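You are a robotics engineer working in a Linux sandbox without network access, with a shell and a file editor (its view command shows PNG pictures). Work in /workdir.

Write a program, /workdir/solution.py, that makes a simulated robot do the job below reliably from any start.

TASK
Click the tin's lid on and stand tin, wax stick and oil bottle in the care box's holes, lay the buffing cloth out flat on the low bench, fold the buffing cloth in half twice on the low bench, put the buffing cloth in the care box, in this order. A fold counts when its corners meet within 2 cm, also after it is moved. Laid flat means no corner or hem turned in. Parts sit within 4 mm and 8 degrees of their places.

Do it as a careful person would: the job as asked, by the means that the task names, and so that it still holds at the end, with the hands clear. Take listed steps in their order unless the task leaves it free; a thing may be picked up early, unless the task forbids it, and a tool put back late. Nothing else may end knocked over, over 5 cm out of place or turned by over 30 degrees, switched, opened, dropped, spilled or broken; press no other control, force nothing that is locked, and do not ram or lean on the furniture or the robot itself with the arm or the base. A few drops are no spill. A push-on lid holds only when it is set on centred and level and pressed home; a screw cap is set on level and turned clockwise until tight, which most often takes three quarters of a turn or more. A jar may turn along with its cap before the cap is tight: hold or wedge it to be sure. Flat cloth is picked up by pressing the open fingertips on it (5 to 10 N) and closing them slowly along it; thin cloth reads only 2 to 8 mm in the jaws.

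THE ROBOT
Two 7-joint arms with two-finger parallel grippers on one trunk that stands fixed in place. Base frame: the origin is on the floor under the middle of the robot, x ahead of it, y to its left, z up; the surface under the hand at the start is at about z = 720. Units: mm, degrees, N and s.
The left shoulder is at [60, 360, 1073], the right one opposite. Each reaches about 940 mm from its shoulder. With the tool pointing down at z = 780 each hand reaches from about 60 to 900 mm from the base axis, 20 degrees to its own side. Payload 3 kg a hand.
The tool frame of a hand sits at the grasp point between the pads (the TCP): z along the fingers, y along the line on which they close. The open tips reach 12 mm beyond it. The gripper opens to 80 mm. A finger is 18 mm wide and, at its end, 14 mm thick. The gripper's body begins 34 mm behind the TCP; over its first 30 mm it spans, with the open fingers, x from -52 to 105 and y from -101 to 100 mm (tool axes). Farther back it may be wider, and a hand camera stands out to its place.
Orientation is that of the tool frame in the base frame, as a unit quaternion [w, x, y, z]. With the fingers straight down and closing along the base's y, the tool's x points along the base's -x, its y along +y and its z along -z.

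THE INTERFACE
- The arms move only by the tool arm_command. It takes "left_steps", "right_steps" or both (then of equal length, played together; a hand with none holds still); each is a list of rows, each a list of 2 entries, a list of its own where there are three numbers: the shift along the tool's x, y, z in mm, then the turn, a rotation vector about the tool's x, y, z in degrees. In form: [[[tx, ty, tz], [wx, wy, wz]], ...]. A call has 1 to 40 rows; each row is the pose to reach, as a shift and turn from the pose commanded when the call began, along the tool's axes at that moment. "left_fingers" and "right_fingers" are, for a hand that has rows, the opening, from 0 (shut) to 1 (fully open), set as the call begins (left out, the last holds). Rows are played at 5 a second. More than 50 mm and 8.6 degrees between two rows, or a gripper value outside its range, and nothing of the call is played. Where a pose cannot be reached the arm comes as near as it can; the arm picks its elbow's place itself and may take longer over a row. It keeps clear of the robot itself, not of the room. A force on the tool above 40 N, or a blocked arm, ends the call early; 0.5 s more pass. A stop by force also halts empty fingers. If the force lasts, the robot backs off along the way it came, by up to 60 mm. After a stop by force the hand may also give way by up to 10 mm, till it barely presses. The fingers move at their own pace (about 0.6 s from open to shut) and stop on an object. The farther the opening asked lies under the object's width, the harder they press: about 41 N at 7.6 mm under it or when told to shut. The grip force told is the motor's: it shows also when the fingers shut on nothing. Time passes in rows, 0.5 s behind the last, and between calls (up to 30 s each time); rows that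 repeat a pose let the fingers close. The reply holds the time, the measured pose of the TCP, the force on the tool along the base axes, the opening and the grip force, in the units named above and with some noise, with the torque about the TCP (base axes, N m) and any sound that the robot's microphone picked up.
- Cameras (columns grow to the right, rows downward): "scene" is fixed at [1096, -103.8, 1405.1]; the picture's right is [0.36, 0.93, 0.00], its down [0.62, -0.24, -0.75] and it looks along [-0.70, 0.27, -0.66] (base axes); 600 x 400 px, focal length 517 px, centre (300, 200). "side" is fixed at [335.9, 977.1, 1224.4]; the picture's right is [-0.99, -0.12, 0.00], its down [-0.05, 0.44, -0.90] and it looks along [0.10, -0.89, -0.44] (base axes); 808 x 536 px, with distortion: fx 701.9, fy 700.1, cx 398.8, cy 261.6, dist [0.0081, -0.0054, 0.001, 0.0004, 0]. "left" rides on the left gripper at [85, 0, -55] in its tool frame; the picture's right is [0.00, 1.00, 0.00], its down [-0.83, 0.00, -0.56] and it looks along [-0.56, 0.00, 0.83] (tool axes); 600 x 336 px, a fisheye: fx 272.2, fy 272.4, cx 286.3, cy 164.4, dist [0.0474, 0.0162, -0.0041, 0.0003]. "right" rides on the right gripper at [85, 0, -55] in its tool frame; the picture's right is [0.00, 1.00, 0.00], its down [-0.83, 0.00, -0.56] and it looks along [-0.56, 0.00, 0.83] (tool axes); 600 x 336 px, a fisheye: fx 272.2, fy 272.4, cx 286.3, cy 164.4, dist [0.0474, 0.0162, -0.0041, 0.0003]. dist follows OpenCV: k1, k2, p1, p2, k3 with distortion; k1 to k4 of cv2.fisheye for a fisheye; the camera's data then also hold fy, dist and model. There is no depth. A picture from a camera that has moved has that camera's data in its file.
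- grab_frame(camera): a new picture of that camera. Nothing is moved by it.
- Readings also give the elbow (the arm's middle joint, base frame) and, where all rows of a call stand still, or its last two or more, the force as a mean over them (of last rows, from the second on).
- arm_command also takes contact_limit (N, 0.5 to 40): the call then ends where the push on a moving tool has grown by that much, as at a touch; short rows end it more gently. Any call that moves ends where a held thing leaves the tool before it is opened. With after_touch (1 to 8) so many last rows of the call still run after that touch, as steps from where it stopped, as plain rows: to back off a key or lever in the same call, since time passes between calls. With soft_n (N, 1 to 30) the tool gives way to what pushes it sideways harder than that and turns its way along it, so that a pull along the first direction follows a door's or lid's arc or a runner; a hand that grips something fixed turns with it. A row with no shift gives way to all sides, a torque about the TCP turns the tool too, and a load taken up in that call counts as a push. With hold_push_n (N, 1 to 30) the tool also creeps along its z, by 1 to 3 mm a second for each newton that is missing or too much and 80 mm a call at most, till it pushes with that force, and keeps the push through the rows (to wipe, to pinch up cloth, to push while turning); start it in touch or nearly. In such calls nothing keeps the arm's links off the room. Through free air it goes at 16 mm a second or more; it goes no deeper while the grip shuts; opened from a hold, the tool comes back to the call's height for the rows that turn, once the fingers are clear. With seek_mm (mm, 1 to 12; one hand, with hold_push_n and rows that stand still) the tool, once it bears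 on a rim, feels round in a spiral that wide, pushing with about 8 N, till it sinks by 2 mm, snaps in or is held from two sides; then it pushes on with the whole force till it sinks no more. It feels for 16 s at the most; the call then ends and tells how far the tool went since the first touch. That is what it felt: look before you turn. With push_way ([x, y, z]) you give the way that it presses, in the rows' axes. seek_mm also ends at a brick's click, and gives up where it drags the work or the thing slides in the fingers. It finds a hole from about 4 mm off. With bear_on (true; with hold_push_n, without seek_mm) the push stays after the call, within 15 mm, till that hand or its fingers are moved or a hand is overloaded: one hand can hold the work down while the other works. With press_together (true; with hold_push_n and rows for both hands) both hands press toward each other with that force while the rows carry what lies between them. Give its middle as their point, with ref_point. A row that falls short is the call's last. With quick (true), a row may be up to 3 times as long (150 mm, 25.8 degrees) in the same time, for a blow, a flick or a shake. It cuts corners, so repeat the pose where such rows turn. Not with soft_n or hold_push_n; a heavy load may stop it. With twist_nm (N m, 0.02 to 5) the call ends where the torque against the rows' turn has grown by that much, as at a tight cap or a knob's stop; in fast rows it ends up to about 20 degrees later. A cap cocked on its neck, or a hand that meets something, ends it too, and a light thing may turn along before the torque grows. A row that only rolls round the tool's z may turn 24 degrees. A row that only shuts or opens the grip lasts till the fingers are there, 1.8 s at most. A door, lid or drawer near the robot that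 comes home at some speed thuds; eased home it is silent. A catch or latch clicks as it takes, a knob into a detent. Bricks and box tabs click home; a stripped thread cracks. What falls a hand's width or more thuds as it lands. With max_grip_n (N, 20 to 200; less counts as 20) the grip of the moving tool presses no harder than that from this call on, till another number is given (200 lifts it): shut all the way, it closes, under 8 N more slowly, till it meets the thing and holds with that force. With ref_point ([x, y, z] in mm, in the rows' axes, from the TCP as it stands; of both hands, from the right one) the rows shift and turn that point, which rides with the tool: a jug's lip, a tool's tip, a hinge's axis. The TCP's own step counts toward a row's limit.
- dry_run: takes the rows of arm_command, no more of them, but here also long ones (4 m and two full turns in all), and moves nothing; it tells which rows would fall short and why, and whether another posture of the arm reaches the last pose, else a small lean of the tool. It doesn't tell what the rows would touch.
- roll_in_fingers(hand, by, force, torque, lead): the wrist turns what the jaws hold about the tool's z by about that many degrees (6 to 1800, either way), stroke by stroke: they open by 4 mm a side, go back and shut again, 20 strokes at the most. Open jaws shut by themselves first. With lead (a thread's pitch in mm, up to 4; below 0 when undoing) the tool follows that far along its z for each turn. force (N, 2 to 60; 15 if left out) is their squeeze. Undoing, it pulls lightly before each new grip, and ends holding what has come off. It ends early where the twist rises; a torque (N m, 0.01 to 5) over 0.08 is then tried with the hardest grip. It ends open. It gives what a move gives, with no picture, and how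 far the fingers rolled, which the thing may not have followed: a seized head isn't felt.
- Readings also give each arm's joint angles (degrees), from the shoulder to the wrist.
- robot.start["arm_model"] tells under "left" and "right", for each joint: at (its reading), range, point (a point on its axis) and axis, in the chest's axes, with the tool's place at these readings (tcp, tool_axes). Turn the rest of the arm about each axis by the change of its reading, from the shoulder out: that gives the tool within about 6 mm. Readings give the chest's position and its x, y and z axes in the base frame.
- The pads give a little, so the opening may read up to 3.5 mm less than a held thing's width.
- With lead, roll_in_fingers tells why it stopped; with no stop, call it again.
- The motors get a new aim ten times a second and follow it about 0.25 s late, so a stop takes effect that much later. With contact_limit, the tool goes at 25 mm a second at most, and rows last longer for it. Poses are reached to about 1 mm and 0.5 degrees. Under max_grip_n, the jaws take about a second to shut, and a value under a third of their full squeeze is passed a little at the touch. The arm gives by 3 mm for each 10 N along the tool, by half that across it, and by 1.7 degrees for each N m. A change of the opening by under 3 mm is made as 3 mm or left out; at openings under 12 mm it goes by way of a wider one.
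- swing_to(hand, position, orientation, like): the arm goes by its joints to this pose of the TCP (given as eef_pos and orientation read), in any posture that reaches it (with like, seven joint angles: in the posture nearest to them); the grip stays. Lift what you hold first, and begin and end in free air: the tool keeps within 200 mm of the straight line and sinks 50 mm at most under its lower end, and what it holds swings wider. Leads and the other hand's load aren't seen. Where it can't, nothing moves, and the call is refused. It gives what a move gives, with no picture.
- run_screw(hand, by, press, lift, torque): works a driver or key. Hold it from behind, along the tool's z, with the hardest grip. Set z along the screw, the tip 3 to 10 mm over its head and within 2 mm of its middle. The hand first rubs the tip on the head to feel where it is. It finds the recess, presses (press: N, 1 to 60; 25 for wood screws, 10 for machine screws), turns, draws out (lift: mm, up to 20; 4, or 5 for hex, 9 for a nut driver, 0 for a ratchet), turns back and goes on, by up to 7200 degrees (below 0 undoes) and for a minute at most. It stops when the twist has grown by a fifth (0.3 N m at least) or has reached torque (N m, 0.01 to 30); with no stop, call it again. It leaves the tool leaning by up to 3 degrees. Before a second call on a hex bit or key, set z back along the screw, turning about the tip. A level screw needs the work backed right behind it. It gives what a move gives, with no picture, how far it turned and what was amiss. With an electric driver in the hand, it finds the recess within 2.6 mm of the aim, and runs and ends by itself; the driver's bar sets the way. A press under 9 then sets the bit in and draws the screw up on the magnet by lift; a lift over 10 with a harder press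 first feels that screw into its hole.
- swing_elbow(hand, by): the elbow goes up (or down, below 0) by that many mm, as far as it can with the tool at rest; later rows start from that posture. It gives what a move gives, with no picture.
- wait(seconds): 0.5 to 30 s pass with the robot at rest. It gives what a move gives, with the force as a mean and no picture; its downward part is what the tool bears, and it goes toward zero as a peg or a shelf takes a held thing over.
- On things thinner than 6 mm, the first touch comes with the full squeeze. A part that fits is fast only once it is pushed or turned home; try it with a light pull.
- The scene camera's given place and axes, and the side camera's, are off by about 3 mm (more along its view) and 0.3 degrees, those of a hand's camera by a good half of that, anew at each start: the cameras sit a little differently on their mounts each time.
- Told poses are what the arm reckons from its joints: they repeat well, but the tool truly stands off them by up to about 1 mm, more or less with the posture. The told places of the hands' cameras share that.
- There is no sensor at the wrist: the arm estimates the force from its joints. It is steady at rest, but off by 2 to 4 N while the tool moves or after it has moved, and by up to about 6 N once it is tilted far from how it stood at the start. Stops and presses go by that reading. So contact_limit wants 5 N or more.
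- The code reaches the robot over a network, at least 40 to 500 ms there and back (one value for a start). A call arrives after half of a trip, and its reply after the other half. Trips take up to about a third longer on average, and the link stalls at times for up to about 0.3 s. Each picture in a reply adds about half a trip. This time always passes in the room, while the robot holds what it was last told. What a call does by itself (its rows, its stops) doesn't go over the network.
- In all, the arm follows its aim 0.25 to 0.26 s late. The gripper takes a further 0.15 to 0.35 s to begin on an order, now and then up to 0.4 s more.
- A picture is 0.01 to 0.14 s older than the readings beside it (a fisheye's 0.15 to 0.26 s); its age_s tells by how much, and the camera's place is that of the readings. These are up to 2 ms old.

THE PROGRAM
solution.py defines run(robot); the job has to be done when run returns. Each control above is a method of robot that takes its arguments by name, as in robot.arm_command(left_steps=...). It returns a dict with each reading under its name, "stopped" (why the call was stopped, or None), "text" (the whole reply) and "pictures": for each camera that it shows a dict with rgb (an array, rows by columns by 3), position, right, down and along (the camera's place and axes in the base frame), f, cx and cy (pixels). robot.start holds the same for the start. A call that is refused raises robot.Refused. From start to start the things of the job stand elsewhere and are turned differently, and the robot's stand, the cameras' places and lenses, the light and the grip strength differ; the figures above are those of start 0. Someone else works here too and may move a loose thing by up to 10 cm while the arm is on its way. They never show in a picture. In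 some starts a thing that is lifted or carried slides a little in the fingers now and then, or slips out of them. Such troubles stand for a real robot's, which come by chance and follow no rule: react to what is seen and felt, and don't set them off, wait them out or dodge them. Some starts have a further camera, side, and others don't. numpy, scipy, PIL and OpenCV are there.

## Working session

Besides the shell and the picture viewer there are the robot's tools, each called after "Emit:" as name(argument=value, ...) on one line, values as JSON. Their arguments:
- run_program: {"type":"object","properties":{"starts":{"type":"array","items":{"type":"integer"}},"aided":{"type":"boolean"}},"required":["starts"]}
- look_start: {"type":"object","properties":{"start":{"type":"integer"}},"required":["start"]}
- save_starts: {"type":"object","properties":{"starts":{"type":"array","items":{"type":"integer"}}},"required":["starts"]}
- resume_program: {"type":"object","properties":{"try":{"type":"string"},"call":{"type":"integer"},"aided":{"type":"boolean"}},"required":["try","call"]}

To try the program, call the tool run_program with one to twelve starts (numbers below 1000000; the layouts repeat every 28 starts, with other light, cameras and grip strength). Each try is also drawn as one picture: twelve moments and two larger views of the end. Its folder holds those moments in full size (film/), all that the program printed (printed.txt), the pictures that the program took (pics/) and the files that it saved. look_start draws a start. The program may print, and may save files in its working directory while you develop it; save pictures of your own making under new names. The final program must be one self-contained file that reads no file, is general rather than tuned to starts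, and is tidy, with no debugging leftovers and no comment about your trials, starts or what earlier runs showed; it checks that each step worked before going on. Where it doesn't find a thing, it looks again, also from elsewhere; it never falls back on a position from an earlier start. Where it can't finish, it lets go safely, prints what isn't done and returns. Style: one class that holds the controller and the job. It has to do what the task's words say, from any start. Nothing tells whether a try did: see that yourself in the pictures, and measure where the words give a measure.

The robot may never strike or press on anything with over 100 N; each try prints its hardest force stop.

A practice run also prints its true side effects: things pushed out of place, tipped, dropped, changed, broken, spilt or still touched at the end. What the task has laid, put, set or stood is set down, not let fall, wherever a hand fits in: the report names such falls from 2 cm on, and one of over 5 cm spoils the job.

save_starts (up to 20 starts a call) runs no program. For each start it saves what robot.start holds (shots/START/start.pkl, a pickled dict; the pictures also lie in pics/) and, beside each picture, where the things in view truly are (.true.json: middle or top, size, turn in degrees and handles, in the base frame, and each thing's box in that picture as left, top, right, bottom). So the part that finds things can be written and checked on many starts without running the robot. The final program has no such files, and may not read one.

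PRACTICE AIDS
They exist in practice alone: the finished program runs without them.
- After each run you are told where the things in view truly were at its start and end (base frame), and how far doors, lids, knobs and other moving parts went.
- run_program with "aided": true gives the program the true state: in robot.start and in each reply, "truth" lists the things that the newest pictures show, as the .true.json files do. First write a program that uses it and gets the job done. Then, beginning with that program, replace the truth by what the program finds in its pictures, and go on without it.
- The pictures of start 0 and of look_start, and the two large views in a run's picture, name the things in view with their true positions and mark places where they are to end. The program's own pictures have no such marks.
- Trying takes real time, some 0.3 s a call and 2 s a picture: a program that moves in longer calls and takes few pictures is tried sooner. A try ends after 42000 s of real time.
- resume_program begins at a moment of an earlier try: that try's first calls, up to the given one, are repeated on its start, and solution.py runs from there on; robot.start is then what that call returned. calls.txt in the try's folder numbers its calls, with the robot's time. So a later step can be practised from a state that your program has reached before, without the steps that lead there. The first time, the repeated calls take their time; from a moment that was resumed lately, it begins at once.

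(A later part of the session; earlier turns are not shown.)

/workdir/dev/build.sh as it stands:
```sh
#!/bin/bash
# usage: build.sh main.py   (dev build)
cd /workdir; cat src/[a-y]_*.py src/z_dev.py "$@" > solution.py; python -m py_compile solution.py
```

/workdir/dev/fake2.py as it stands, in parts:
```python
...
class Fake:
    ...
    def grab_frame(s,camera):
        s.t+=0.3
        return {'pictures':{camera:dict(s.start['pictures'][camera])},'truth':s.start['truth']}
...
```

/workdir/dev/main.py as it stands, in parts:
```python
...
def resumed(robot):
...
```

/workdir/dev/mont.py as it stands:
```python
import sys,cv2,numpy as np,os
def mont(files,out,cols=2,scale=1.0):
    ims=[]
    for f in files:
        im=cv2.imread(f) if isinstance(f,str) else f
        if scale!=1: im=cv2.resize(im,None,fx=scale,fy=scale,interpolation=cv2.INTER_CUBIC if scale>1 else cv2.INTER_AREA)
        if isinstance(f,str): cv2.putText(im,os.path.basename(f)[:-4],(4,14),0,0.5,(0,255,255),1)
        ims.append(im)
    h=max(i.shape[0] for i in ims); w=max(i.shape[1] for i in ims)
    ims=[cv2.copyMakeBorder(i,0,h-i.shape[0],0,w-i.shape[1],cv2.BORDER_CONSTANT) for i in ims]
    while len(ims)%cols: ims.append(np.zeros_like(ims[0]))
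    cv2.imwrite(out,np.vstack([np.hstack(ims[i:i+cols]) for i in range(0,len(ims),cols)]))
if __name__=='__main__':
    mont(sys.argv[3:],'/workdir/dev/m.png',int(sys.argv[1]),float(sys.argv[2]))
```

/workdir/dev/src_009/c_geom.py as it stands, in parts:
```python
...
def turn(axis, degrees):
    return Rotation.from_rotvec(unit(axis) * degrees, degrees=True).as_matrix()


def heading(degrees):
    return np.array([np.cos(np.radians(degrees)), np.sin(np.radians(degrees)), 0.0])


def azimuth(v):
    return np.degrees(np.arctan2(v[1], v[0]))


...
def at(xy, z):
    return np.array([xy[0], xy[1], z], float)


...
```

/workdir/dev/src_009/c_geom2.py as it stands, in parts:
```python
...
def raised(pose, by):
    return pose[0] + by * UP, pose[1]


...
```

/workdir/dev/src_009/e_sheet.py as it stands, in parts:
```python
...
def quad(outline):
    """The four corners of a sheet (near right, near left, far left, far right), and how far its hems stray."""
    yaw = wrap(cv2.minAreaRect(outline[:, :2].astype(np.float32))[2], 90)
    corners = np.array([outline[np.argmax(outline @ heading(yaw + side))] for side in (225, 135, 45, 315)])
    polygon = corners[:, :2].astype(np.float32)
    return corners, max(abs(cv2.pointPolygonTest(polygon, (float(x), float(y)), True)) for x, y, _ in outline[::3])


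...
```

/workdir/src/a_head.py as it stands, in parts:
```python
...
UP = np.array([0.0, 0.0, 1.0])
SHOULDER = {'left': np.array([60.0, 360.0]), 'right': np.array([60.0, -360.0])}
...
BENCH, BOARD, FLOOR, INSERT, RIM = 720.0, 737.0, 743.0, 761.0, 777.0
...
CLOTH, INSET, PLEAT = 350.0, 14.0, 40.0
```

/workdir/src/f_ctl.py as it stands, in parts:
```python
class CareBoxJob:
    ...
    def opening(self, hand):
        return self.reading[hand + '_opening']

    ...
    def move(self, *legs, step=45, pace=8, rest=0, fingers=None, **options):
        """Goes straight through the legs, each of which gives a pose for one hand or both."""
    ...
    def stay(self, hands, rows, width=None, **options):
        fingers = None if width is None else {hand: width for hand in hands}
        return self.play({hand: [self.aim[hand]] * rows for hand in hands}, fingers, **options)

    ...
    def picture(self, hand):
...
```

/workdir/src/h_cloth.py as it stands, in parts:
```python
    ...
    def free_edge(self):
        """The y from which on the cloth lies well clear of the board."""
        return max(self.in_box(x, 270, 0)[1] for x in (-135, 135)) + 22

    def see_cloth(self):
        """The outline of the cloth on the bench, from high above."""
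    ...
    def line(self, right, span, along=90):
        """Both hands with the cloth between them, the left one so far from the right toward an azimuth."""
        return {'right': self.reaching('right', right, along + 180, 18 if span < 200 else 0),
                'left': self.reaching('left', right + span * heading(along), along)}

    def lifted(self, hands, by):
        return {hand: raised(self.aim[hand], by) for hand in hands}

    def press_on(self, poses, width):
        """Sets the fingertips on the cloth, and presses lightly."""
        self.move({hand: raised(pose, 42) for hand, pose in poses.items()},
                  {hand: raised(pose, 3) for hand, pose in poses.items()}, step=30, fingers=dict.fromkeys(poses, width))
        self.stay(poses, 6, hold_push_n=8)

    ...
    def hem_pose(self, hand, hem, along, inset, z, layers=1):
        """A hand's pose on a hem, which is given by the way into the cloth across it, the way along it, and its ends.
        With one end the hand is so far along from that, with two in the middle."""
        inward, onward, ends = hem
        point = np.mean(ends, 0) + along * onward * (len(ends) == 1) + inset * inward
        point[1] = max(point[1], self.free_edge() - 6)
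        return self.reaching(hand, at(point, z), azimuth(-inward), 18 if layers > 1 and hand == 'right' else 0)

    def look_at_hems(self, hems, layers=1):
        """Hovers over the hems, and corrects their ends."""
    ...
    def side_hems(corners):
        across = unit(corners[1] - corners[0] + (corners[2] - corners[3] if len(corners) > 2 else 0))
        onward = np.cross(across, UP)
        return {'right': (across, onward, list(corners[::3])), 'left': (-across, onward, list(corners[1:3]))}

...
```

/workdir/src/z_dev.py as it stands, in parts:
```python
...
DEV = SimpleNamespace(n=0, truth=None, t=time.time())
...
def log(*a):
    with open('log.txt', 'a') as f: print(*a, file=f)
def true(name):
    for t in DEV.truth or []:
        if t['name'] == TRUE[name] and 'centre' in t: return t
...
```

View /workdir/dev/m.png

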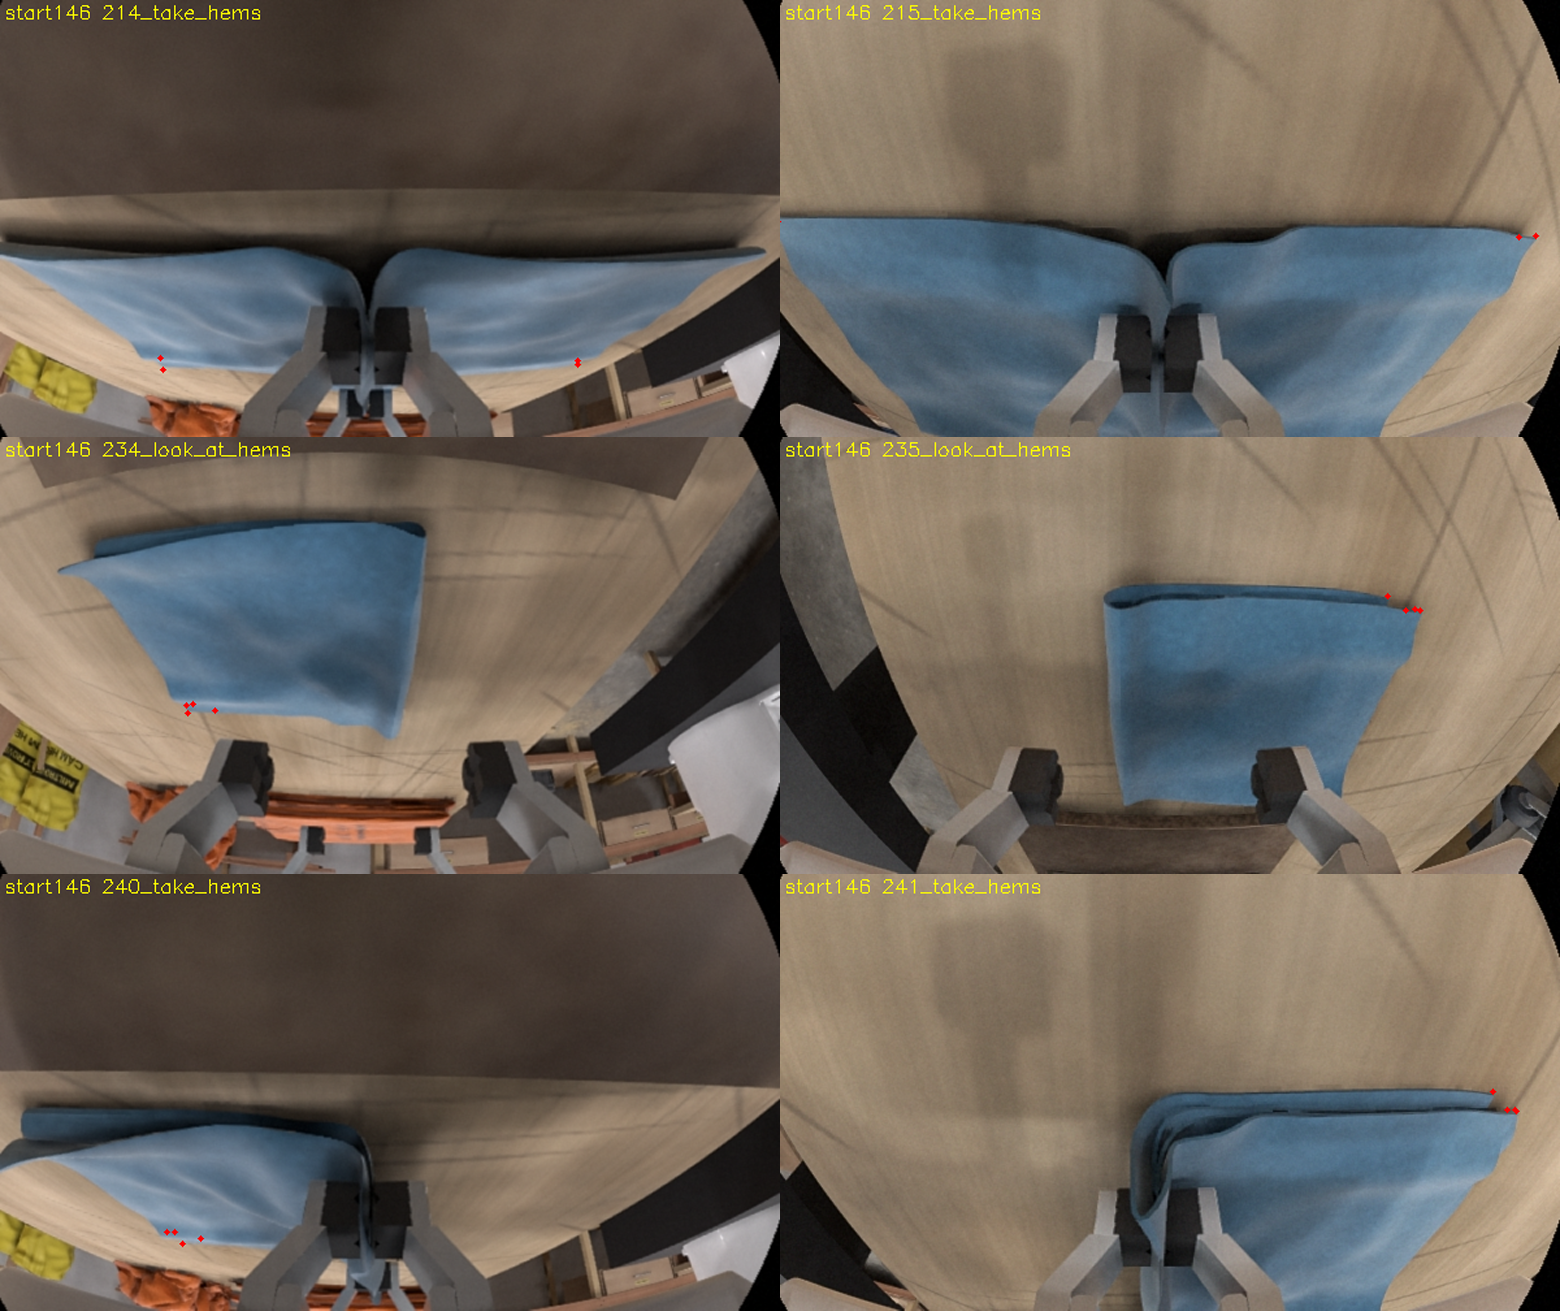

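```bash
cd /workdir; cat > dev/e1.py <<'EOF'

def rel(job, note, camera='scene'):
    reply = job.robot.grab_frame(camera=camera); DEV.n += 1; DEV.truth = reply.get('truth')
    t = true('cloth')
    if not t: return log('  >>', note, 'unseen')
    K = np.array(t['own_corners'])
    log('  >>', note, 'c2', K[2].astype(int).tolist(), 'rel', (K - K[2]).astype(int).tolist(), 'spread %.0f' % max(np.linalg.norm(a - b) for a in K for b in K), 'top', t['top_z'], 'op', job.opening('left'), job.opening('right'))

def legs_for(job, end, way, hang, span, along=90, tips=(0, 0), travel=None):
    legs = []
    for t in np.linspace(1, 0, 7):
        point = end + t * (hang + 15) * UP - t * t * (travel or hang + 45) * heading(way)
        poses = job.line(point, span, along)
        legs.append({h: (poses[h][0], turn(heading(way + 90), min(tip, np.interp(t * (hang + 15), (0, 100), (12, 90)))) @ poses[h][1]) for h, tip in zip(('left', 'right'), tips)})
    return legs

def lay_test(job, name, legs, back=True):
    try:
        job.move({h: raised(p, 30) for h, p in legs[0].items()}, legs[0], step=35, rest=2); rel(job, name + ' hang')
        job.move(*legs[1:4], step=25); rel(job, name + ' mid')
        job.move(*legs[4:], step=25); rel(job, name + ' laid')
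        if back: job.move(*legs[-2::-1], step=40)
    except RuntimeError as e:
        log('ERROR', name, e)

def run(robot):
    job, s = resumed(robot)
    job.box = SimpleNamespace(middle=np.array([504., -139, 0]), axes=turn(UP, 1))
    DEV.inset = 0
    corners = quad(job.see_cloth())[0]; rel(job, 'halved')
    hems = job.side_hems(corners); job.look_at_hems(hems, 2)
    grips = {h: job.hem_pose(h, hem, 0, INSET + (8 if h == 'left' else 6), BENCH + 16, 2) for h, hem in hems.items()}
    W = 56
    job.press_on(grips, W); rel(job, 'pressed')
    job.stay(grips, 2, 0, hold_push_n=8); rel(job, 'sym shut'); job.picture('left')
    job.stay(grips, 4, hold_push_n=6); job.stay(grips, 2, W); rel(job, 'sym opened')
    job.move(job.lifted(grips, 30), step=20)
    grips = {h: (p + (W / 2, 0, 0), a) for h, (p, a) in grips.items()}
    job.press_on(grips, W)
    for w in (42, 28, 14, 0):
        job.move({h: (job.aim[h][0] - (7, 0, 0), job.aim[h][1]) for h in grips}, step=7, rest=1, fingers=dict.fromkeys(grips, w), hold_push_n=8)
    job.stay(grips, 2, 0); rel(job, 'asym shut'); job.picture('left')
    job.move(job.lifted(grips, 18), step=9); rel(job, 'lifted'); job.picture('left'); job.picture('right')
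    tips = {hand: position + 6 * axes[:, 2] for hand, (position, axes) in job.aim.items()}
    span, along = np.linalg.norm(tips['left'] - tips['right']), azimuth(tips['left'] - tips['right'])
    y = job.free_edge() + 40
    job.move(*[job.line(at(job.aim['right'][0], z), span, along) for z in (830, 935)], step=35)
    lay_test(job, 'out0', legs_for(job, np.array([610, y, 745.]), 0, 155, span))
    lay_test(job, 'out70', legs_for(job, np.array([610, y, 745.]), 0, 155, span, tips=(70, 0)))
    job.move(job.line(np.array([560, y, 935.]), span), step=35)
    lay_test(job, 'in0', legs_for(job, np.array([490, y, 745.]), 180, 155, span), back=False)
    job.picture('left')
    job.move({h: (p + 35 * heading(180), a) for h, (p, a) in job.aim.items()}, step=7, fingers=dict.fromkeys(SHOULDER, 30)); rel(job, 'tipped', 'left')
    job.move(job.lifted(SHOULDER, 70), step=20); rel(job, 'released', 'left'); job.picture('left')
EOF
cat dev/known.py dev/e1.py > dev/main.py; dev/build.sh dev/main.py
```

```text
(no output)
```

Emit:
resume_program(try="015_start146", call=205, aided=true)

```text
start 146: the program ran to its end; ended at 511 s after 61 calls; force stops 0; side effects: none; picture: runs/017_start146/film.png
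truly, at the start (base frame, mm): polish tin middle [396.0, 135.0, 754.0], turned 100.0 degrees; wax stick middle [545.0, 88.0, 768.0], turned -82.0 degrees; oil bottle middle [600.0, 88.0, 783.0], turned -90.0 degrees; polish lid middle [488.0, 88.0, 743.0], turned -90.0 degrees; buffing cloth middle [485.0, 311.0, 738.0], its own corners [[448.0, 430.0, 721.0], [479.0, 294.0, 721.0], [560.0, 192.0, 721.0], [391.0, 324.0, 721.0]], 25% lying open; low bench top [633.0, 290.0, 720.0], turned -90.0 degrees; care box top [500.0, -169.0, 743.0], turned -90.0 degrees; care box middle [500.0, -130.0, 757.0], turned -90.0 degrees; care kit board middle [500.0, -80.0, 735.0], turned -90.0 degrees
truly, at the end (base frame, mm): polish tin middle [437.0, -26.0, 760.0], turned -25.0 degrees; wax stick middle [512.0, -22.0, 774.0], turned -89.0 degrees; oil bottle middle [572.0, -21.0, 789.0], turned -89.0 degrees; polish lid middle [437.0, -26.0, 775.0], turned -107.0 degrees; buffing cloth middle [572.0, 194.0, 735.0], its own corners [[653.0, 180.0, 721.0], [674.0, 171.0, 721.0], [678.0, 172.0, 748.0], [628.0, 282.0, 727.0]], 21% lying open; low bench top [633.0, 290.0, 720.0], turned -90.0 degrees; care box top [505.0, -178.0, 743.0], turned -89.0 degrees; care kit board middle [503.0, -89.0, 735.0], turned -89.0 degrees; care box middle [504.0, -139.0, 757.0], turned -89.0 degrees; folded orange t-shirt middle [526.0, 753.0, 729.0], turned -91.0 degrees
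truly, parts that move: first castor wheel turns from 0 (shut) to 360 (open) degrees: -0 at the start, -0 to -0 on the way, -0 at the end; first castor fork turns from 0 (shut) to 360 (open) degrees: 0 at the start, 0 to 0 on the way, 0 at the end
```

```bash
cd /workdir; d=$(ls -d runs/017*); grep -E ">>|ERROR" $d/log.txt | cut -c1-170; ls $d/*.pkl
```

```text
  >> halved c2 [700, 336, 721] rel [[-355, 5, 2], [-353, 1, 0], [0, 0, 0], [1, 9, 7]] spread 356 top 734.0 op 80.1 29.6
  >> pressed c2 [700, 337, 721] rel [[-355, 4, 2], [-353, 0, 0], [0, 0, 0], [1, 8, 7]] spread 356 top 735.0 op 55.9 55.6
  >> sym shut c2 [679, 338, 721] rel [[-312, 5, 2], [-310, 0, 0], [0, 0, 0], [0, 5, 7]] spread 312 top 742.0 op 10.1 3.1
  >> sym opened c2 [684, 345, 721] rel [[-324, 10, 2], [-323, 6, 0], [0, 0, 0], [-1, 6, 7]] spread 324 top 742.0 op 56.4 55.9
  >> asym shut c2 [691, 302, 721] rel [[-320, 61, 2], [-318, 57, 0], [0, 0, 0], [-4, 5, 6]] spread 326 top 743.0 op 0.0 9.9
  >> lifted c2 [689, 300, 721] rel [[-319, 64, 2], [-317, 60, 0], [0, 0, 0], [-5, 4, 7]] spread 325 top 754.0 op 0.0 9.4
  >> out0 hang c2 [459, 233, 730] rel [[-14, 3, -8], [-9, 0, -9], [0, 0, 0], [-21, 14, -5]] spread 26 top 922.0 op 0.0 9.4
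  >> out0 mid c2 [472, 228, 721] rel [[-36, 2, 1], [-25, 4, 0], [0, 0, 0], [-11, 29, 0]] spread 37 top 837.0 op 0.0 9.4
  >> out0 laid c2 [460, 225, 723] rel [[-40, -14, -2], [-24, -4, -2], [0, 0, 0], [1, 32, -2]] spread 62 top 770.0 op 0.0 9.4
  >> out70 hang c2 [465, 189, 722] rel [[-47, 15, -1], [-26, 16, -1], [0, 0, 0], [-45, 48, 3]] spread 66 top 921.0 op 0.0 9.4
  >> out70 mid c2 [465, 194, 721] rel [[-48, 8, 0], [-27, 9, 6], [0, 0, 0], [-14, 39, 0]] spread 49 top 836.0 op 0.0 9.4
  >> out70 laid c2 [463, 200, 721] rel [[-50, -19, 0], [-31, 1, 0], [0, 0, 0], [-11, 33, 0]] spread 65 top 763.0 op 0.0 9.4
  >> in0 hang c2 [732, 145, 722] rel [[-71, 51, -1], [-66, 43, -1], [0, 0, 0], [-18, 89, 3]] spread 91 top 919.0 op 0.0 9.4
  >> in0 mid c2 [718, 161, 722] rel [[-57, 35, 0], [-52, 27, -1], [0, 0, 0], [-57, 98, -1]] spread 113 top 834.0 op 0.0 9.4
  >> in0 laid c2 [686, 173, 753] rel [[-30, 11, -32], [-15, 4, -32], [0, 0, 0], [-46, 99, -29]] spread 113 top 760.0 op 0.0 9.4
  >> tipped c2 [677, 172, 750] rel [[-24, 8, -29], [-3, -1, -29], [0, 0, 0], [-50, 109, -22]] spread 122 top 767.0 op 29.9 30.4
  >> released c2 [678, 172, 748] rel [[-25, 8, -27], [-4, -1, -27], [0, 0, 0], [-50, 110, -21]] spread 123 top 759.0 op 29.9 30.4
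runs/017_start146/p004_overlook.pkl
runs/017_start146/p006_overlook.pkl
runs/017_start146/p009_look_at_hems.pkl
runs/017_start146/p010_look_at_hems.pkl
runs/017_start146/p016_run.pkl
runs/017_start146/p029_run.pkl
runs/017_start146/p032_run.pkl
runs/017_start146/p033_run.pkl
runs/017_start146/p056_run.pkl
runs/017_start146/p061_run.pkl
```

```bash
cd /workdir; python dev/show.py raw 2 1.0 runs/017_start146/p016*.pkl runs/017_start146/p029*.pkl runs/015_start143/p30[4-7]*take_hems.pkl runs/015_start151/p22[4-7]*take_hems.pkl; grep -E "^  #(1[1-9]|2[0-9]) " runs/017_start146/log.txt | cut -c1-130 | head -24
```

```text
  #11 r t=428.6 rt=75 n=4  at [526. 194. 738.] err [ 0.4  0.  -0.5] 0.1 F [2. 1. 1.] op 55.6 J [49, 55, 1, 90, 28, 24, -65]  
  #11 l t=428.6 rt=75 n=4  at [527. 318. 738.] err [-0.1  0.1 -1. ] 0.3 F [-1. -1. -1.] op 55.9 J [-6, 30, 8, 139, -19, 12, -71]  
  #12 r t=430.8 rt=108 n=6 hold_p at [527. 196. 736.] err [ 1.3  1.9 -3.1] 0.1 F [ 2. -1.  8.] op 55.6 J [49, 55, 1, 89, 28, 24, -
  #12 l t=430.8 rt=108 n=6 hold_p at [527. 318. 734.] err [ 0.2 -0.4 -4.6] 0.4 F [-1.  0.  8.] op 55.9 J [-5, 31, 7, 139, -20, 12,
  #14 r t=434.5 rt=161 n=2 hold_p at [527. 197. 736.] err [0.3 0.9 0.5] 0.0 F [ 1.  1. 10.] op 3.1 J [49, 56, 1, 89, 27, 24, -64] 
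  #14 l t=434.5 rt=161 n=2 hold_p at [527. 318. 735.] err [ 0.2 -0.3  0.2] 0.3 F [-0. -1.  9.] op 10.1 J [-6, 31, 7, 139, -20, 11,
  #16 picture left run 
  #17 r t=437.5 rt=196 n=4 hold_p at [527. 196. 736.] err [-0.5 -0.3  0. ] 0.0 F [2. 2. 7.] op 3.1 J [49, 55, 1, 89, 27, 24, -64] 
  #17 l t=437.5 rt=196 n=4 hold_p at [527. 318. 735.] err [-0.1  0.   0.1] 0.0 F [ 1. -1.  7.] op 9.9 J [-6, 31, 8, 139, -20, 11, 
  #18 r t=444.6 rt=248 n=2  at [527. 197. 736.] err [0.  0.3 0.1] 0.0 F [2. 3. 1.] op 55.9 J [49, 55, 1, 89, 27, 24, -64]  
  #18 l t=444.6 rt=248 n=2  at [527. 317. 736.] err [ 0.2 -0.5  1.2] 0.2 F [ 1. -0. -0.] op 56.4 J [-6, 31, 8, 139, -20, 11, -70] 
  #20 r t=446.4 rt=259 n=2  at [526. 195. 763.] err [-0.9 -1.  -3.7] 0.0 F [ 1.  2. -0.] op 55.9 J [49, 52, 0, 91, 27, 26, -63]  
  #20 l t=446.4 rt=259 n=2  at [526. 318. 762.] err [-0.8  0.9 -3.2] 0.2 F [-0. -0. -0.] op 56.4 J [-8, 26, 10, 140, -18, 14, -72]
  #21 r t=448.1 rt=265 n=4  at [554. 194. 739.] err [ 0.5 -0.2 -0.2] 0.1 F [1. 2. 0.] op 55.9 J [47, 58, 1, 84, 25, 27, -64]  
  #21 l t=448.1 rt=265 n=4  at [558. 318. 744.] err [ 3.1 -0.6  5.2] 0.2 F [ 3. -0.  9.] op 56.2 J [-8, 32, 10, 134, -18, 16, -72]
  #22 r t=450.2 rt=279 n=6 hold_p at [555. 196. 736.] err [ 0.9  2.5 -2.9] 0.2 F [-0.  0.  8.] op 55.9 J [47, 58, 1, 83, 25, 27, -
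  #22 l t=450.2 rt=279 n=6 hold_p at [557. 319. 744.] err [-0.6  0.9  0.1] 0.0 F [1. 1. 7.] op 56.4 J [-8, 32, 10, 134, -18, 16, -
  #23 r t=452.2 rt=292 n=2 hold_p at [548. 197. 736.] err [ 0.8  1.  -0.1] 0.2 F [2. 2. 8.] op 42.1 J [47, 58, 1, 84, 25, 26, -64]
  #23 l t=452.2 rt=292 n=2 hold_p at [548. 318. 741.] err [-2.1 -0.6 -3.7] 0.0 F [ 0. -1.  0.] op 42.4 J [-7, 32, 9, 135, -19, 15,
  #24 r t=454.6 rt=309 n=2 hold_p at [542. 198. 736.] err [0.1 0.3 0. ] 0.1 F [3. 0. 9.] op 27.6 J [48, 57, 2, 86, 26, 26, -64]  
  #24 l t=454.6 rt=309 n=2 hold_p at [541. 318. 736.] err [ 0.2  0.  -4.7] 0.2 F [ 2. -0.  4.] op 28.1 J [-7, 32, 8, 136, -19, 14,
  #25 r t=456.6 rt=325 n=2 hold_p at [534. 197. 736.] err [-0.4 -0.2  0.1] 0.2 F [1. 0. 8.] op 13.0 J [48, 56, 2, 87, 26, 25, -64]
  #25 l t=456.6 rt=325 n=2 hold_p at [535. 318. 735.] err [ 0.5 -0.2 -0.5] 0.4 F [ 1. -1.  5.] op 14.0 J [-7, 31, 8, 137, -20, 12,
  #26 r t=458.5 rt=342 n=2 hold_p at [529. 198. 736.] err [1.6 0.1 0. ] 0.2 F [ 2. -0. 10.] op 9.9 J [48, 56, 2, 88, 26, 24, -63] 
```

View /workdir/dev/m.png

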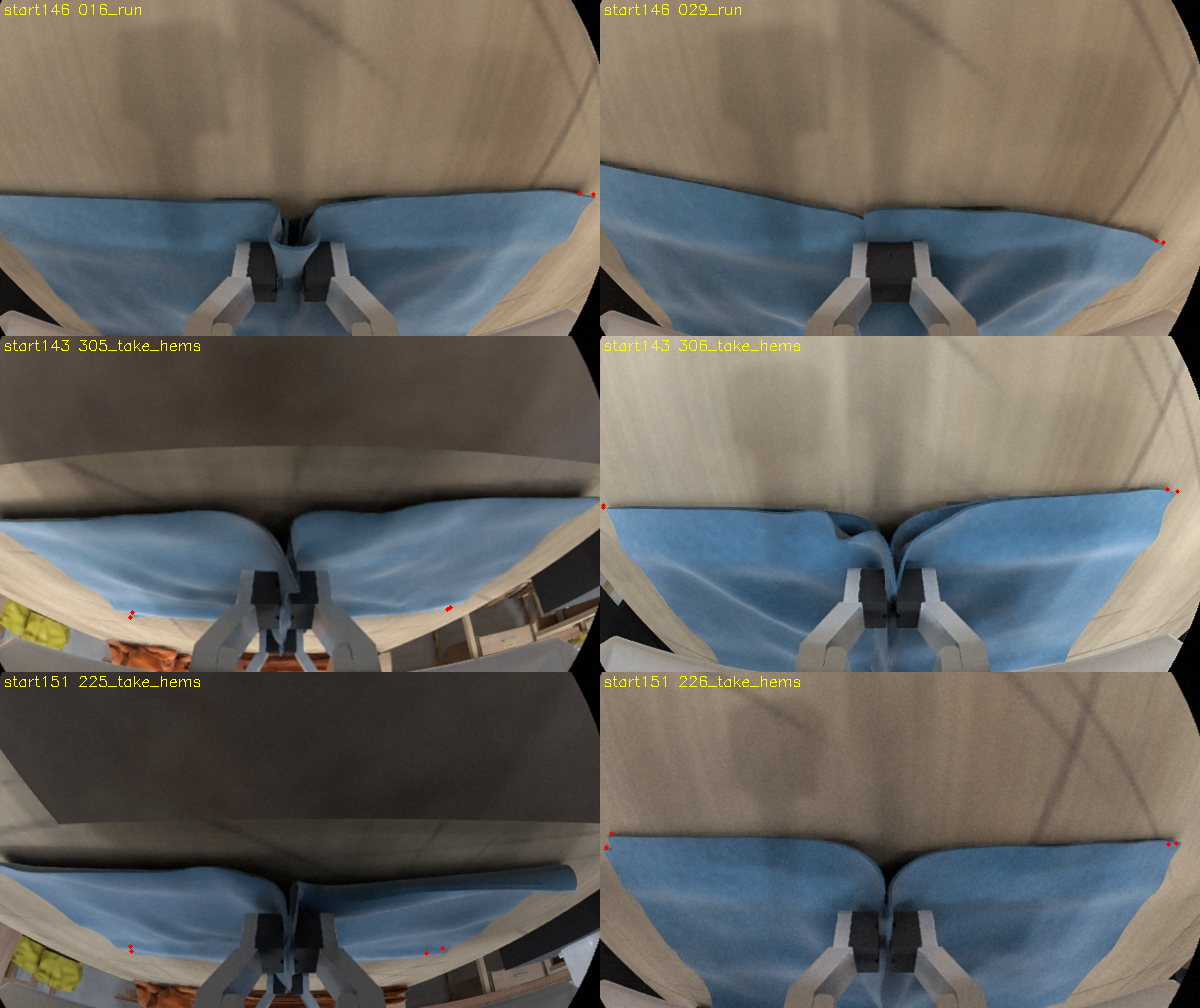

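```bash
cd /workdir; python - <<'EOF'
s=open('dev/e1.py').read()
a=s.index("    W = 56"); b=s.index("    job.move(job.lifted(grips, 18)")
s=s[:a]+"""    W = 50
    job.press_on(grips, W)
    job.stay(grips, 2, 0, hold_push_n=8); rel(job, 'sym shut'); job.picture('left')
"""+s[b:]
s=s.replace("lay_test(job, 'out0', legs_for(job, np.array([610, y, 745.]), 0, 155, span))","lay_test(job, 'in0 first', legs_for(job, np.array([490, y, 745.]), 180, 155, span))\n    lay_test(job, 'out0', legs_for(job, np.array([610, y, 745.]), 0, 155, span))")
s=s.replace("INSET + (8 if h == 'left' else 6)","INSET + (8 if h == 'left' else 0)")
open('dev/e1.py','w').write(s)
EOF
cat dev/known.py dev/e1.py > dev/main.py; dev/build.sh dev/main.py
```

```text
(no output)
```

Emit:
resume_program(try="015_start146", call=205, aided=true)

```text
start 146: the program ran to its end; ended at 503 s after 54 calls; force stops 0; side effects: none; picture: runs/018_start146/film.png
truly, at the start (base frame, mm): polish tin middle [396.0, 135.0, 754.0], turned 100.0 degrees; wax stick middle [545.0, 88.0, 768.0], turned -82.0 degrees; oil bottle middle [600.0, 88.0, 783.0], turned -90.0 degrees; polish lid middle [488.0, 88.0, 743.0], turned -90.0 degrees; buffing cloth middle [485.0, 311.0, 738.0], its own corners [[448.0, 430.0, 721.0], [479.0, 294.0, 721.0], [560.0, 192.0, 721.0], [391.0, 324.0, 721.0]], 25% lying open; low bench top [633.0, 290.0, 720.0], turned -90.0 degrees; care box top [500.0, -169.0, 743.0], turned -90.0 degrees; care box middle [500.0, -130.0, 757.0], turned -90.0 degrees; care kit board middle [500.0, -80.0, 735.0], turned -90.0 degrees
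truly, at the end (base frame, mm): polish tin middle [437.0, -26.0, 760.0], turned -25.0 degrees; wax stick middle [512.0, -22.0, 774.0], turned -89.0 degrees; oil bottle middle [572.0, -21.0, 789.0], turned -89.0 degrees; polish lid middle [437.0, -26.0, 775.0], turned -107.0 degrees; buffing cloth middle [549.0, 259.0, 724.0], its own corners [[621.0, 346.0, 721.0], [646.0, 328.0, 721.0], [646.0, 335.0, 721.0], [646.0, 334.0, 726.0]], 27% lying open; low bench top [633.0, 290.0, 720.0], turned -90.0 degrees; care box top [505.0, -178.0, 743.0], turned -89.0 degrees; care kit board middle [503.0, -89.0, 735.0], turned -89.0 degrees; care box middle [504.0, -139.0, 757.0], turned -89.0 degrees; folded orange t-shirt middle [526.0, 753.0, 729.0], turned -91.0 degrees; folded orange t-shirt middle [520.0, 761.0, 749.0], turned -89.0 degrees
truly, parts that move: first castor wheel turns from 0 (shut) to 360 (open) degrees: -0 at the start, -0 to -0 on the way, -0 at the end; first castor fork turns from 0 (shut) to 360 (open) degrees: 0 at the start, 0 to 0 on the way, 0 at the end
```

```bash
cd /workdir; d=$(ls -d runs/018*); grep -E ">>|ERROR" $d/log.txt | cut -c1-170; python dev/show.py raw 2 1.0 $d/*_run.pkl
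```

```text
  >> halved c2 [700, 336, 721] rel [[-355, 5, 2], [-353, 1, 0], [0, 0, 0], [1, 9, 7]] spread 356 top 734.0 op 80.1 29.6
  >> sym shut c2 [683, 338, 721] rel [[-316, 5, 2], [-314, 1, 0], [0, 0, 0], [1, 8, 7]] spread 317 top 740.0 op 4.7 3.9
  >> lifted c2 [684, 338, 721] rel [[-317, 5, 2], [-316, 1, 0], [0, 0, 0], [0, 7, 7]] spread 317 top 752.0 op 4.4 2.3
  >> in0 first hang c2 [678, 341, 740] rel [[-16, 10, 3], [-15, 2, 0], [0, 0, 0], [10, 3, 1]] spread 27 top 918.0 op 4.4 2.3
  >> in0 first mid c2 [650, 347, 721] rel [[-42, 7, 0], [-5, -11, 1], [0, 0, 0], [3, 3, 6]] spread 46 top 832.0 op 4.4 2.3
  >> in0 first laid c2 [647, 347, 721] rel [[-39, 7, 0], [-6, -10, 1], [0, 0, 0], [2, 2, 7]] spread 42 top 750.0 op 4.4 2.3
  >> out0 hang c2 [432, 341, 740] rel [[-18, 7, 3], [-8, 5, -2], [0, 0, 0], [9, 0, 3]] spread 28 top 919.0 op 4.4 2.3
  >> out0 mid c2 [463, 339, 721] rel [[-12, 8, 1], [-11, 4, 0], [0, 0, 0], [21, 5, 0]] spread 33 top 832.0 op 4.4 2.3
  >> out0 laid c2 [465, 339, 721] rel [[-13, 7, 1], [-12, 4, 0], [0, 0, 0], [20, 5, 0]] spread 33 top 751.0 op 4.4 2.3
  >> out70 hang c2 [400, 354, 750] rel [[-25, 8, 12], [-21, -2, 0], [0, 0, 0], [7, -6, -3]] spread 38 top 919.0 op 4.2 2.3
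  >> out70 mid c2 [463, 351, 721] rel [[-4, 12, 2], [-6, 3, 0], [0, 0, 0], [18, 0, 0]] spread 25 top 834.0 op 4.2 2.3
  >> out70 laid c2 [466, 349, 721] rel [[-5, 10, 2], [-7, 2, 0], [0, 0, 0], [17, 1, 0]] spread 24 top 753.0 op 3.9 2.3
  >> in0 hang c2 [681, 343, 736] rel [[-6, 7, 5], [-5, -1, 0], [0, 0, 0], [8, -1, 5]] spread 16 top 918.0 op 3.6 2.3
  >> in0 mid c2 [656, 345, 721] rel [[-34, 7, 0], [-3, -9, 0], [0, 0, 0], [0, -1, 5]] spread 35 top 833.0 op 3.6 2.3
  >> in0 laid c2 [651, 346, 721] rel [[-30, 6, 0], [-3, -10, 1], [0, 0, 0], [-1, -1, 5]] spread 31 top 749.0 op 3.6 2.3
  >> tipped c2 [646, 335, 721] rel [[-25, 11, 0], [0, -7, 0], [0, 0, 0], [0, -1, 5]] spread 31 top 741.0 op 29.6 30.4
  >> released c2 [646, 335, 721] rel [[-25, 11, 0], [0, -7, 0], [0, 0, 0], [0, -1, 5]] spread 31 top 742.0 op 29.6 30.4
```

View /workdir/dev/m.png

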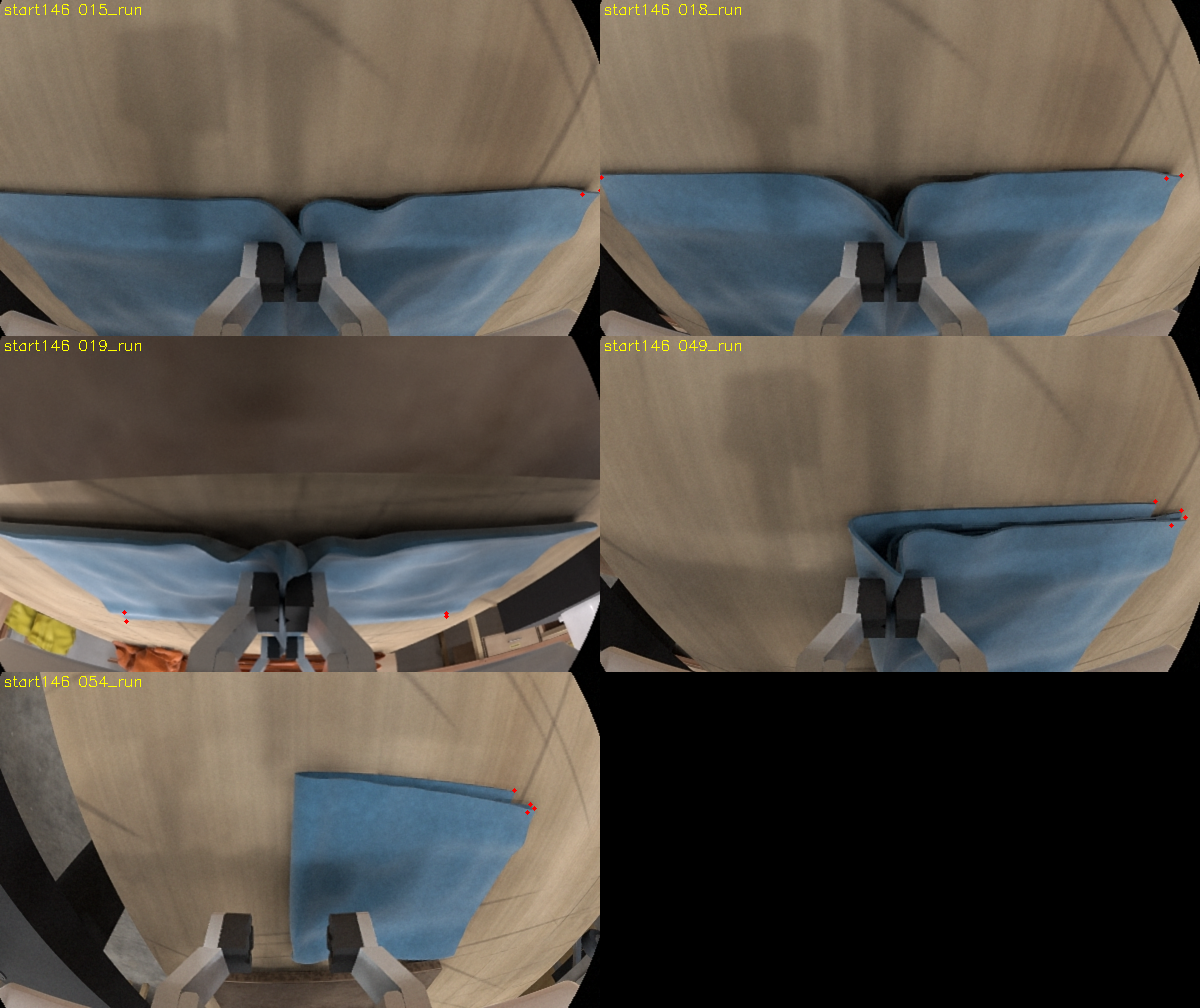

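```bash
cd /workdir; python - <<'EOF'
s=open('dev/e1.py').read()
a=s.index("def legs_for"); b=s.index("def run(")
s=s[:a]+'''PATHS = {'A': [(-15, 0), (12, 40), (35, 65), (70, 100), (110, 140), (151, 185)],
         'B': [(-15, 0), (15, 25), (40, 42), (70, 70), (110, 112), (151, 170)],
         'C': [(-15, 0), (8, 20), (22, 65), (70, 85), (120, 130), (135, 230), (151, 240)]}
def lay_test(job, name, end, way, span, back=True, step=25):
    path = PATHS[name]
    legs = [job.line(end + (151 - p) * UP - (path[-1][1] - d) * heading(way), span) for p, d in path]
    try:
        job.move({h: raised(p, 20) for h, p in legs[0].items()}, legs[0], step=35, rest=2); rel(job, f'{name}{way} hang')
        job.move(*legs[1:3], step=step); rel(job, name + ' early')
        job.move(*legs[3:], step=step); rel(job, name + ' laid'); job.picture('left')
        if back: job.move(*legs[-2::-1], step=45)
    except RuntimeError as e:
        log('ERROR', name, e)

'''+s[b:]
s=s.replace("INSET + (8 if h == 'left' else 0)","INSET + (1 if h == 'left' else -5)").replace("W = 50","W = 48")
a=s.index("    lay_test(job, 'in0 first'"); b=s.index("    job.move({h: (p + 35")
s=s[:a]+'''    for name in 'ABC': lay_test(job, name, np.array([470, y, 745.]), 180, span)
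    for name in 'AB': lay_test(job, name, np.array([600, y, 745.]), 0, span)
    lay_test(job, 'A', np.array([490, y, 745.]), 180, span, back=False, step=45)
'''+s[b:]
s=s.replace("rel(job, 'sym shut'); job.picture('left')","rel(job, 'sym shut')")
open('dev/e1.py','w').write(s)
EOF
cat dev/known.py dev/e1.py > dev/main.py; dev/build.sh dev/main.py
```

```text
(no output)
```

Emit:
resume_program(try="015_start146", call=205, aided=true)

```text
start 146: the program ran to its end; ended at 516 s after 71 calls; force stops 0; side effects: none; picture: runs/019_start146/film.png
truly, at the start (base frame, mm): polish tin middle [396.0, 135.0, 754.0], turned 100.0 degrees; wax stick middle [545.0, 88.0, 768.0], turned -82.0 degrees; oil bottle middle [600.0, 88.0, 783.0], turned -90.0 degrees; polish lid middle [488.0, 88.0, 743.0], turned -90.0 degrees; buffing cloth middle [485.0, 311.0, 738.0], its own corners [[448.0, 430.0, 721.0], [479.0, 294.0, 721.0], [560.0, 192.0, 721.0], [391.0, 324.0, 721.0]], 25% lying open; low bench top [633.0, 290.0, 720.0], turned -90.0 degrees; care box top [500.0, -169.0, 743.0], turned -90.0 degrees; care box middle [500.0, -130.0, 757.0], turned -90.0 degrees; care kit board middle [500.0, -80.0, 735.0], turned -90.0 degrees
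truly, at the end (base frame, mm): polish tin middle [437.0, -26.0, 760.0], turned -25.0 degrees; wax stick middle [512.0, -22.0, 774.0], turned -89.0 degrees; oil bottle middle [572.0, -21.0, 789.0], turned -89.0 degrees; polish lid middle [437.0, -26.0, 775.0], turned -107.0 degrees; buffing cloth middle [560.0, 271.0, 723.0], its own corners [[633.0, 362.0, 721.0], [646.0, 356.0, 722.0], [645.0, 358.0, 723.0], [645.0, 352.0, 728.0]], 27% lying open; low bench top [633.0, 290.0, 720.0], turned -90.0 degrees; care box top [505.0, -178.0, 743.0], turned -89.0 degrees; care kit board middle [503.0, -89.0, 735.0], turned -89.0 degrees; care box middle [504.0, -139.0, 757.0], turned -89.0 degrees; folded orange t-shirt middle [526.0, 753.0, 729.0], turned -91.0 degrees; folded orange t-shirt middle [520.0, 761.0, 749.0], turned -89.0 degrees
truly, parts that move: first castor wheel turns from 0 (shut) to 360 (open) degrees: -0 at the start, -0 to -0 on the way, -0 at the end
```

```bash
cd /workdir; d=$(ls -d runs/019*); grep -E ">>|ERROR" $d/log.txt | cut -c1-170; python dev/show.py raw 3 0.8 $d/*_run.pkl $d/*lay_test.pkl
```

```text
  >> halved c2 [700, 336, 721] rel [[-355, 5, 2], [-353, 1, 0], [0, 0, 0], [1, 9, 7]] spread 356 top 734.0 op 80.1 29.6
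  >> sym shut c2 [686, 338, 721] rel [[-318, 9, 2], [-318, 5, 0], [0, 0, 0], [-1, 6, 7]] spread 318 top 741.0 op 4.4 3.9
  >> lifted c2 [686, 338, 721] rel [[-319, 9, 2], [-318, 5, 0], [0, 0, 0], [-1, 6, 7]] spread 319 top 753.0 op 4.4 3.9
  >> A180 hang c2 [656, 349, 737] rel [[-15, 7, -1], [-14, 1, -3], [0, 0, 0], [9, 4, 2]] spread 24 top 913.0 op 4.4 3.9
  >> A early c2 [650, 355, 722] rel [[-14, 6, -1], [-1, -2, -1], [0, 0, 0], [3, 3, 4]] spread 18 top 864.0 op 4.4 3.9
  >> A laid c2 [629, 355, 723] rel [[-11, 6, -2], [0, -2, -1], [0, 0, 0], [3, 1, 7]] spread 17 top 748.0 op 4.4 3.9
  >> B180 hang c2 [663, 351, 738] rel [[-12, 5, -2], [-11, 2, -4], [0, 0, 0], [9, 2, 3]] spread 22 top 914.0 op 4.4 3.9
  >> B early c2 [631, 355, 722] rel [[-15, 4, -1], [-3, -1, -1], [0, 0, 0], [19, -1, 1]] spread 34 top 858.0 op 4.4 3.9
  >> B laid c2 [629, 353, 722] rel [[-12, 6, -1], [-2, 0, -1], [0, 0, 0], [6, 1, 8]] spread 21 top 749.0 op 4.4 3.9
  >> C180 hang c2 [712, 347, 736] rel [[-14, 7, -1], [-11, 7, -3], [0, 0, 0], [5, 5, 1]] spread 19 top 913.0 op 4.4 3.9
  >> C early c2 [696, 355, 723] rel [[-11, 5, -2], [-1, 2, -2], [0, 0, 0], [5, 3, 3]] spread 17 top 876.0 op 4.4 3.9
  >> C laid c2 [627, 353, 724] rel [[-9, 6, -3], [1, 3, -2], [0, 0, 0], [4, 2, 8]] spread 17 top 749.0 op 4.4 3.9
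  >> A0 hang c2 [437, 351, 738] rel [[-15, 4, -2], [-9, 3, -4], [0, 0, 0], [4, 3, 2]] spread 19 top 913.0 op 4.4 3.9
  >> A early c2 [433, 352, 721] rel [[-15, 3, 1], [-12, 1, 0], [0, 0, 0], [19, 4, 0]] spread 34 top 863.0 op 4.4 3.9
  >> A laid c2 [447, 353, 721] rel [[-9, 4, 1], [-9, 2, 0], [0, 0, 0], [15, 4, 0]] spread 24 top 749.0 op 4.4 3.9
  >> B0 hang c2 [435, 352, 737] rel [[-8, 4, -2], [-8, 2, -3], [0, 0, 0], [8, -2, 1]] spread 17 top 913.0 op 4.4 3.9
  >> B early c2 [444, 354, 721] rel [[-17, 1, 0], [-10, -1, 0], [0, 0, 0], [17, 0, 0]] spread 34 top 858.0 op 4.4 3.9
  >> B laid c2 [446, 355, 721] rel [[-9, 2, 1], [-7, 0, 0], [0, 0, 0], [16, 0, 0]] spread 25 top 749.0 op 4.4 3.9
  >> A180 hang c2 [671, 353, 736] rel [[-8, 5, 0], [-7, 0, -3], [0, 0, 0], [7, -4, 2]] spread 18 top 913.0 op 4.4 3.9
  >> A early c2 [669, 356, 722] rel [[-13, 4, -1], [1, -2, -1], [0, 0, 0], [5, -5, 4]] spread 21 top 864.0 op 4.4 3.9
  >> A laid c2 [648, 357, 723] rel [[-12, 4, -2], [1, -2, -1], [0, 0, 0], [5, -6, 5]] spread 21 top 748.0 op 4.4 3.9
  >> tipped c2 [645, 358, 723] rel [[-12, 4, -2], [1, -2, -1], [0, 0, 0], [0, -6, 5]] spread 17 top 735.0 op 30.4 29.9
  >> released c2 [645, 358, 723] rel [[-12, 4, -2], [1, -2, -1], [0, 0, 0], [0, -6, 5]] spread 17 top 736.0 op 30.4 29.9
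```

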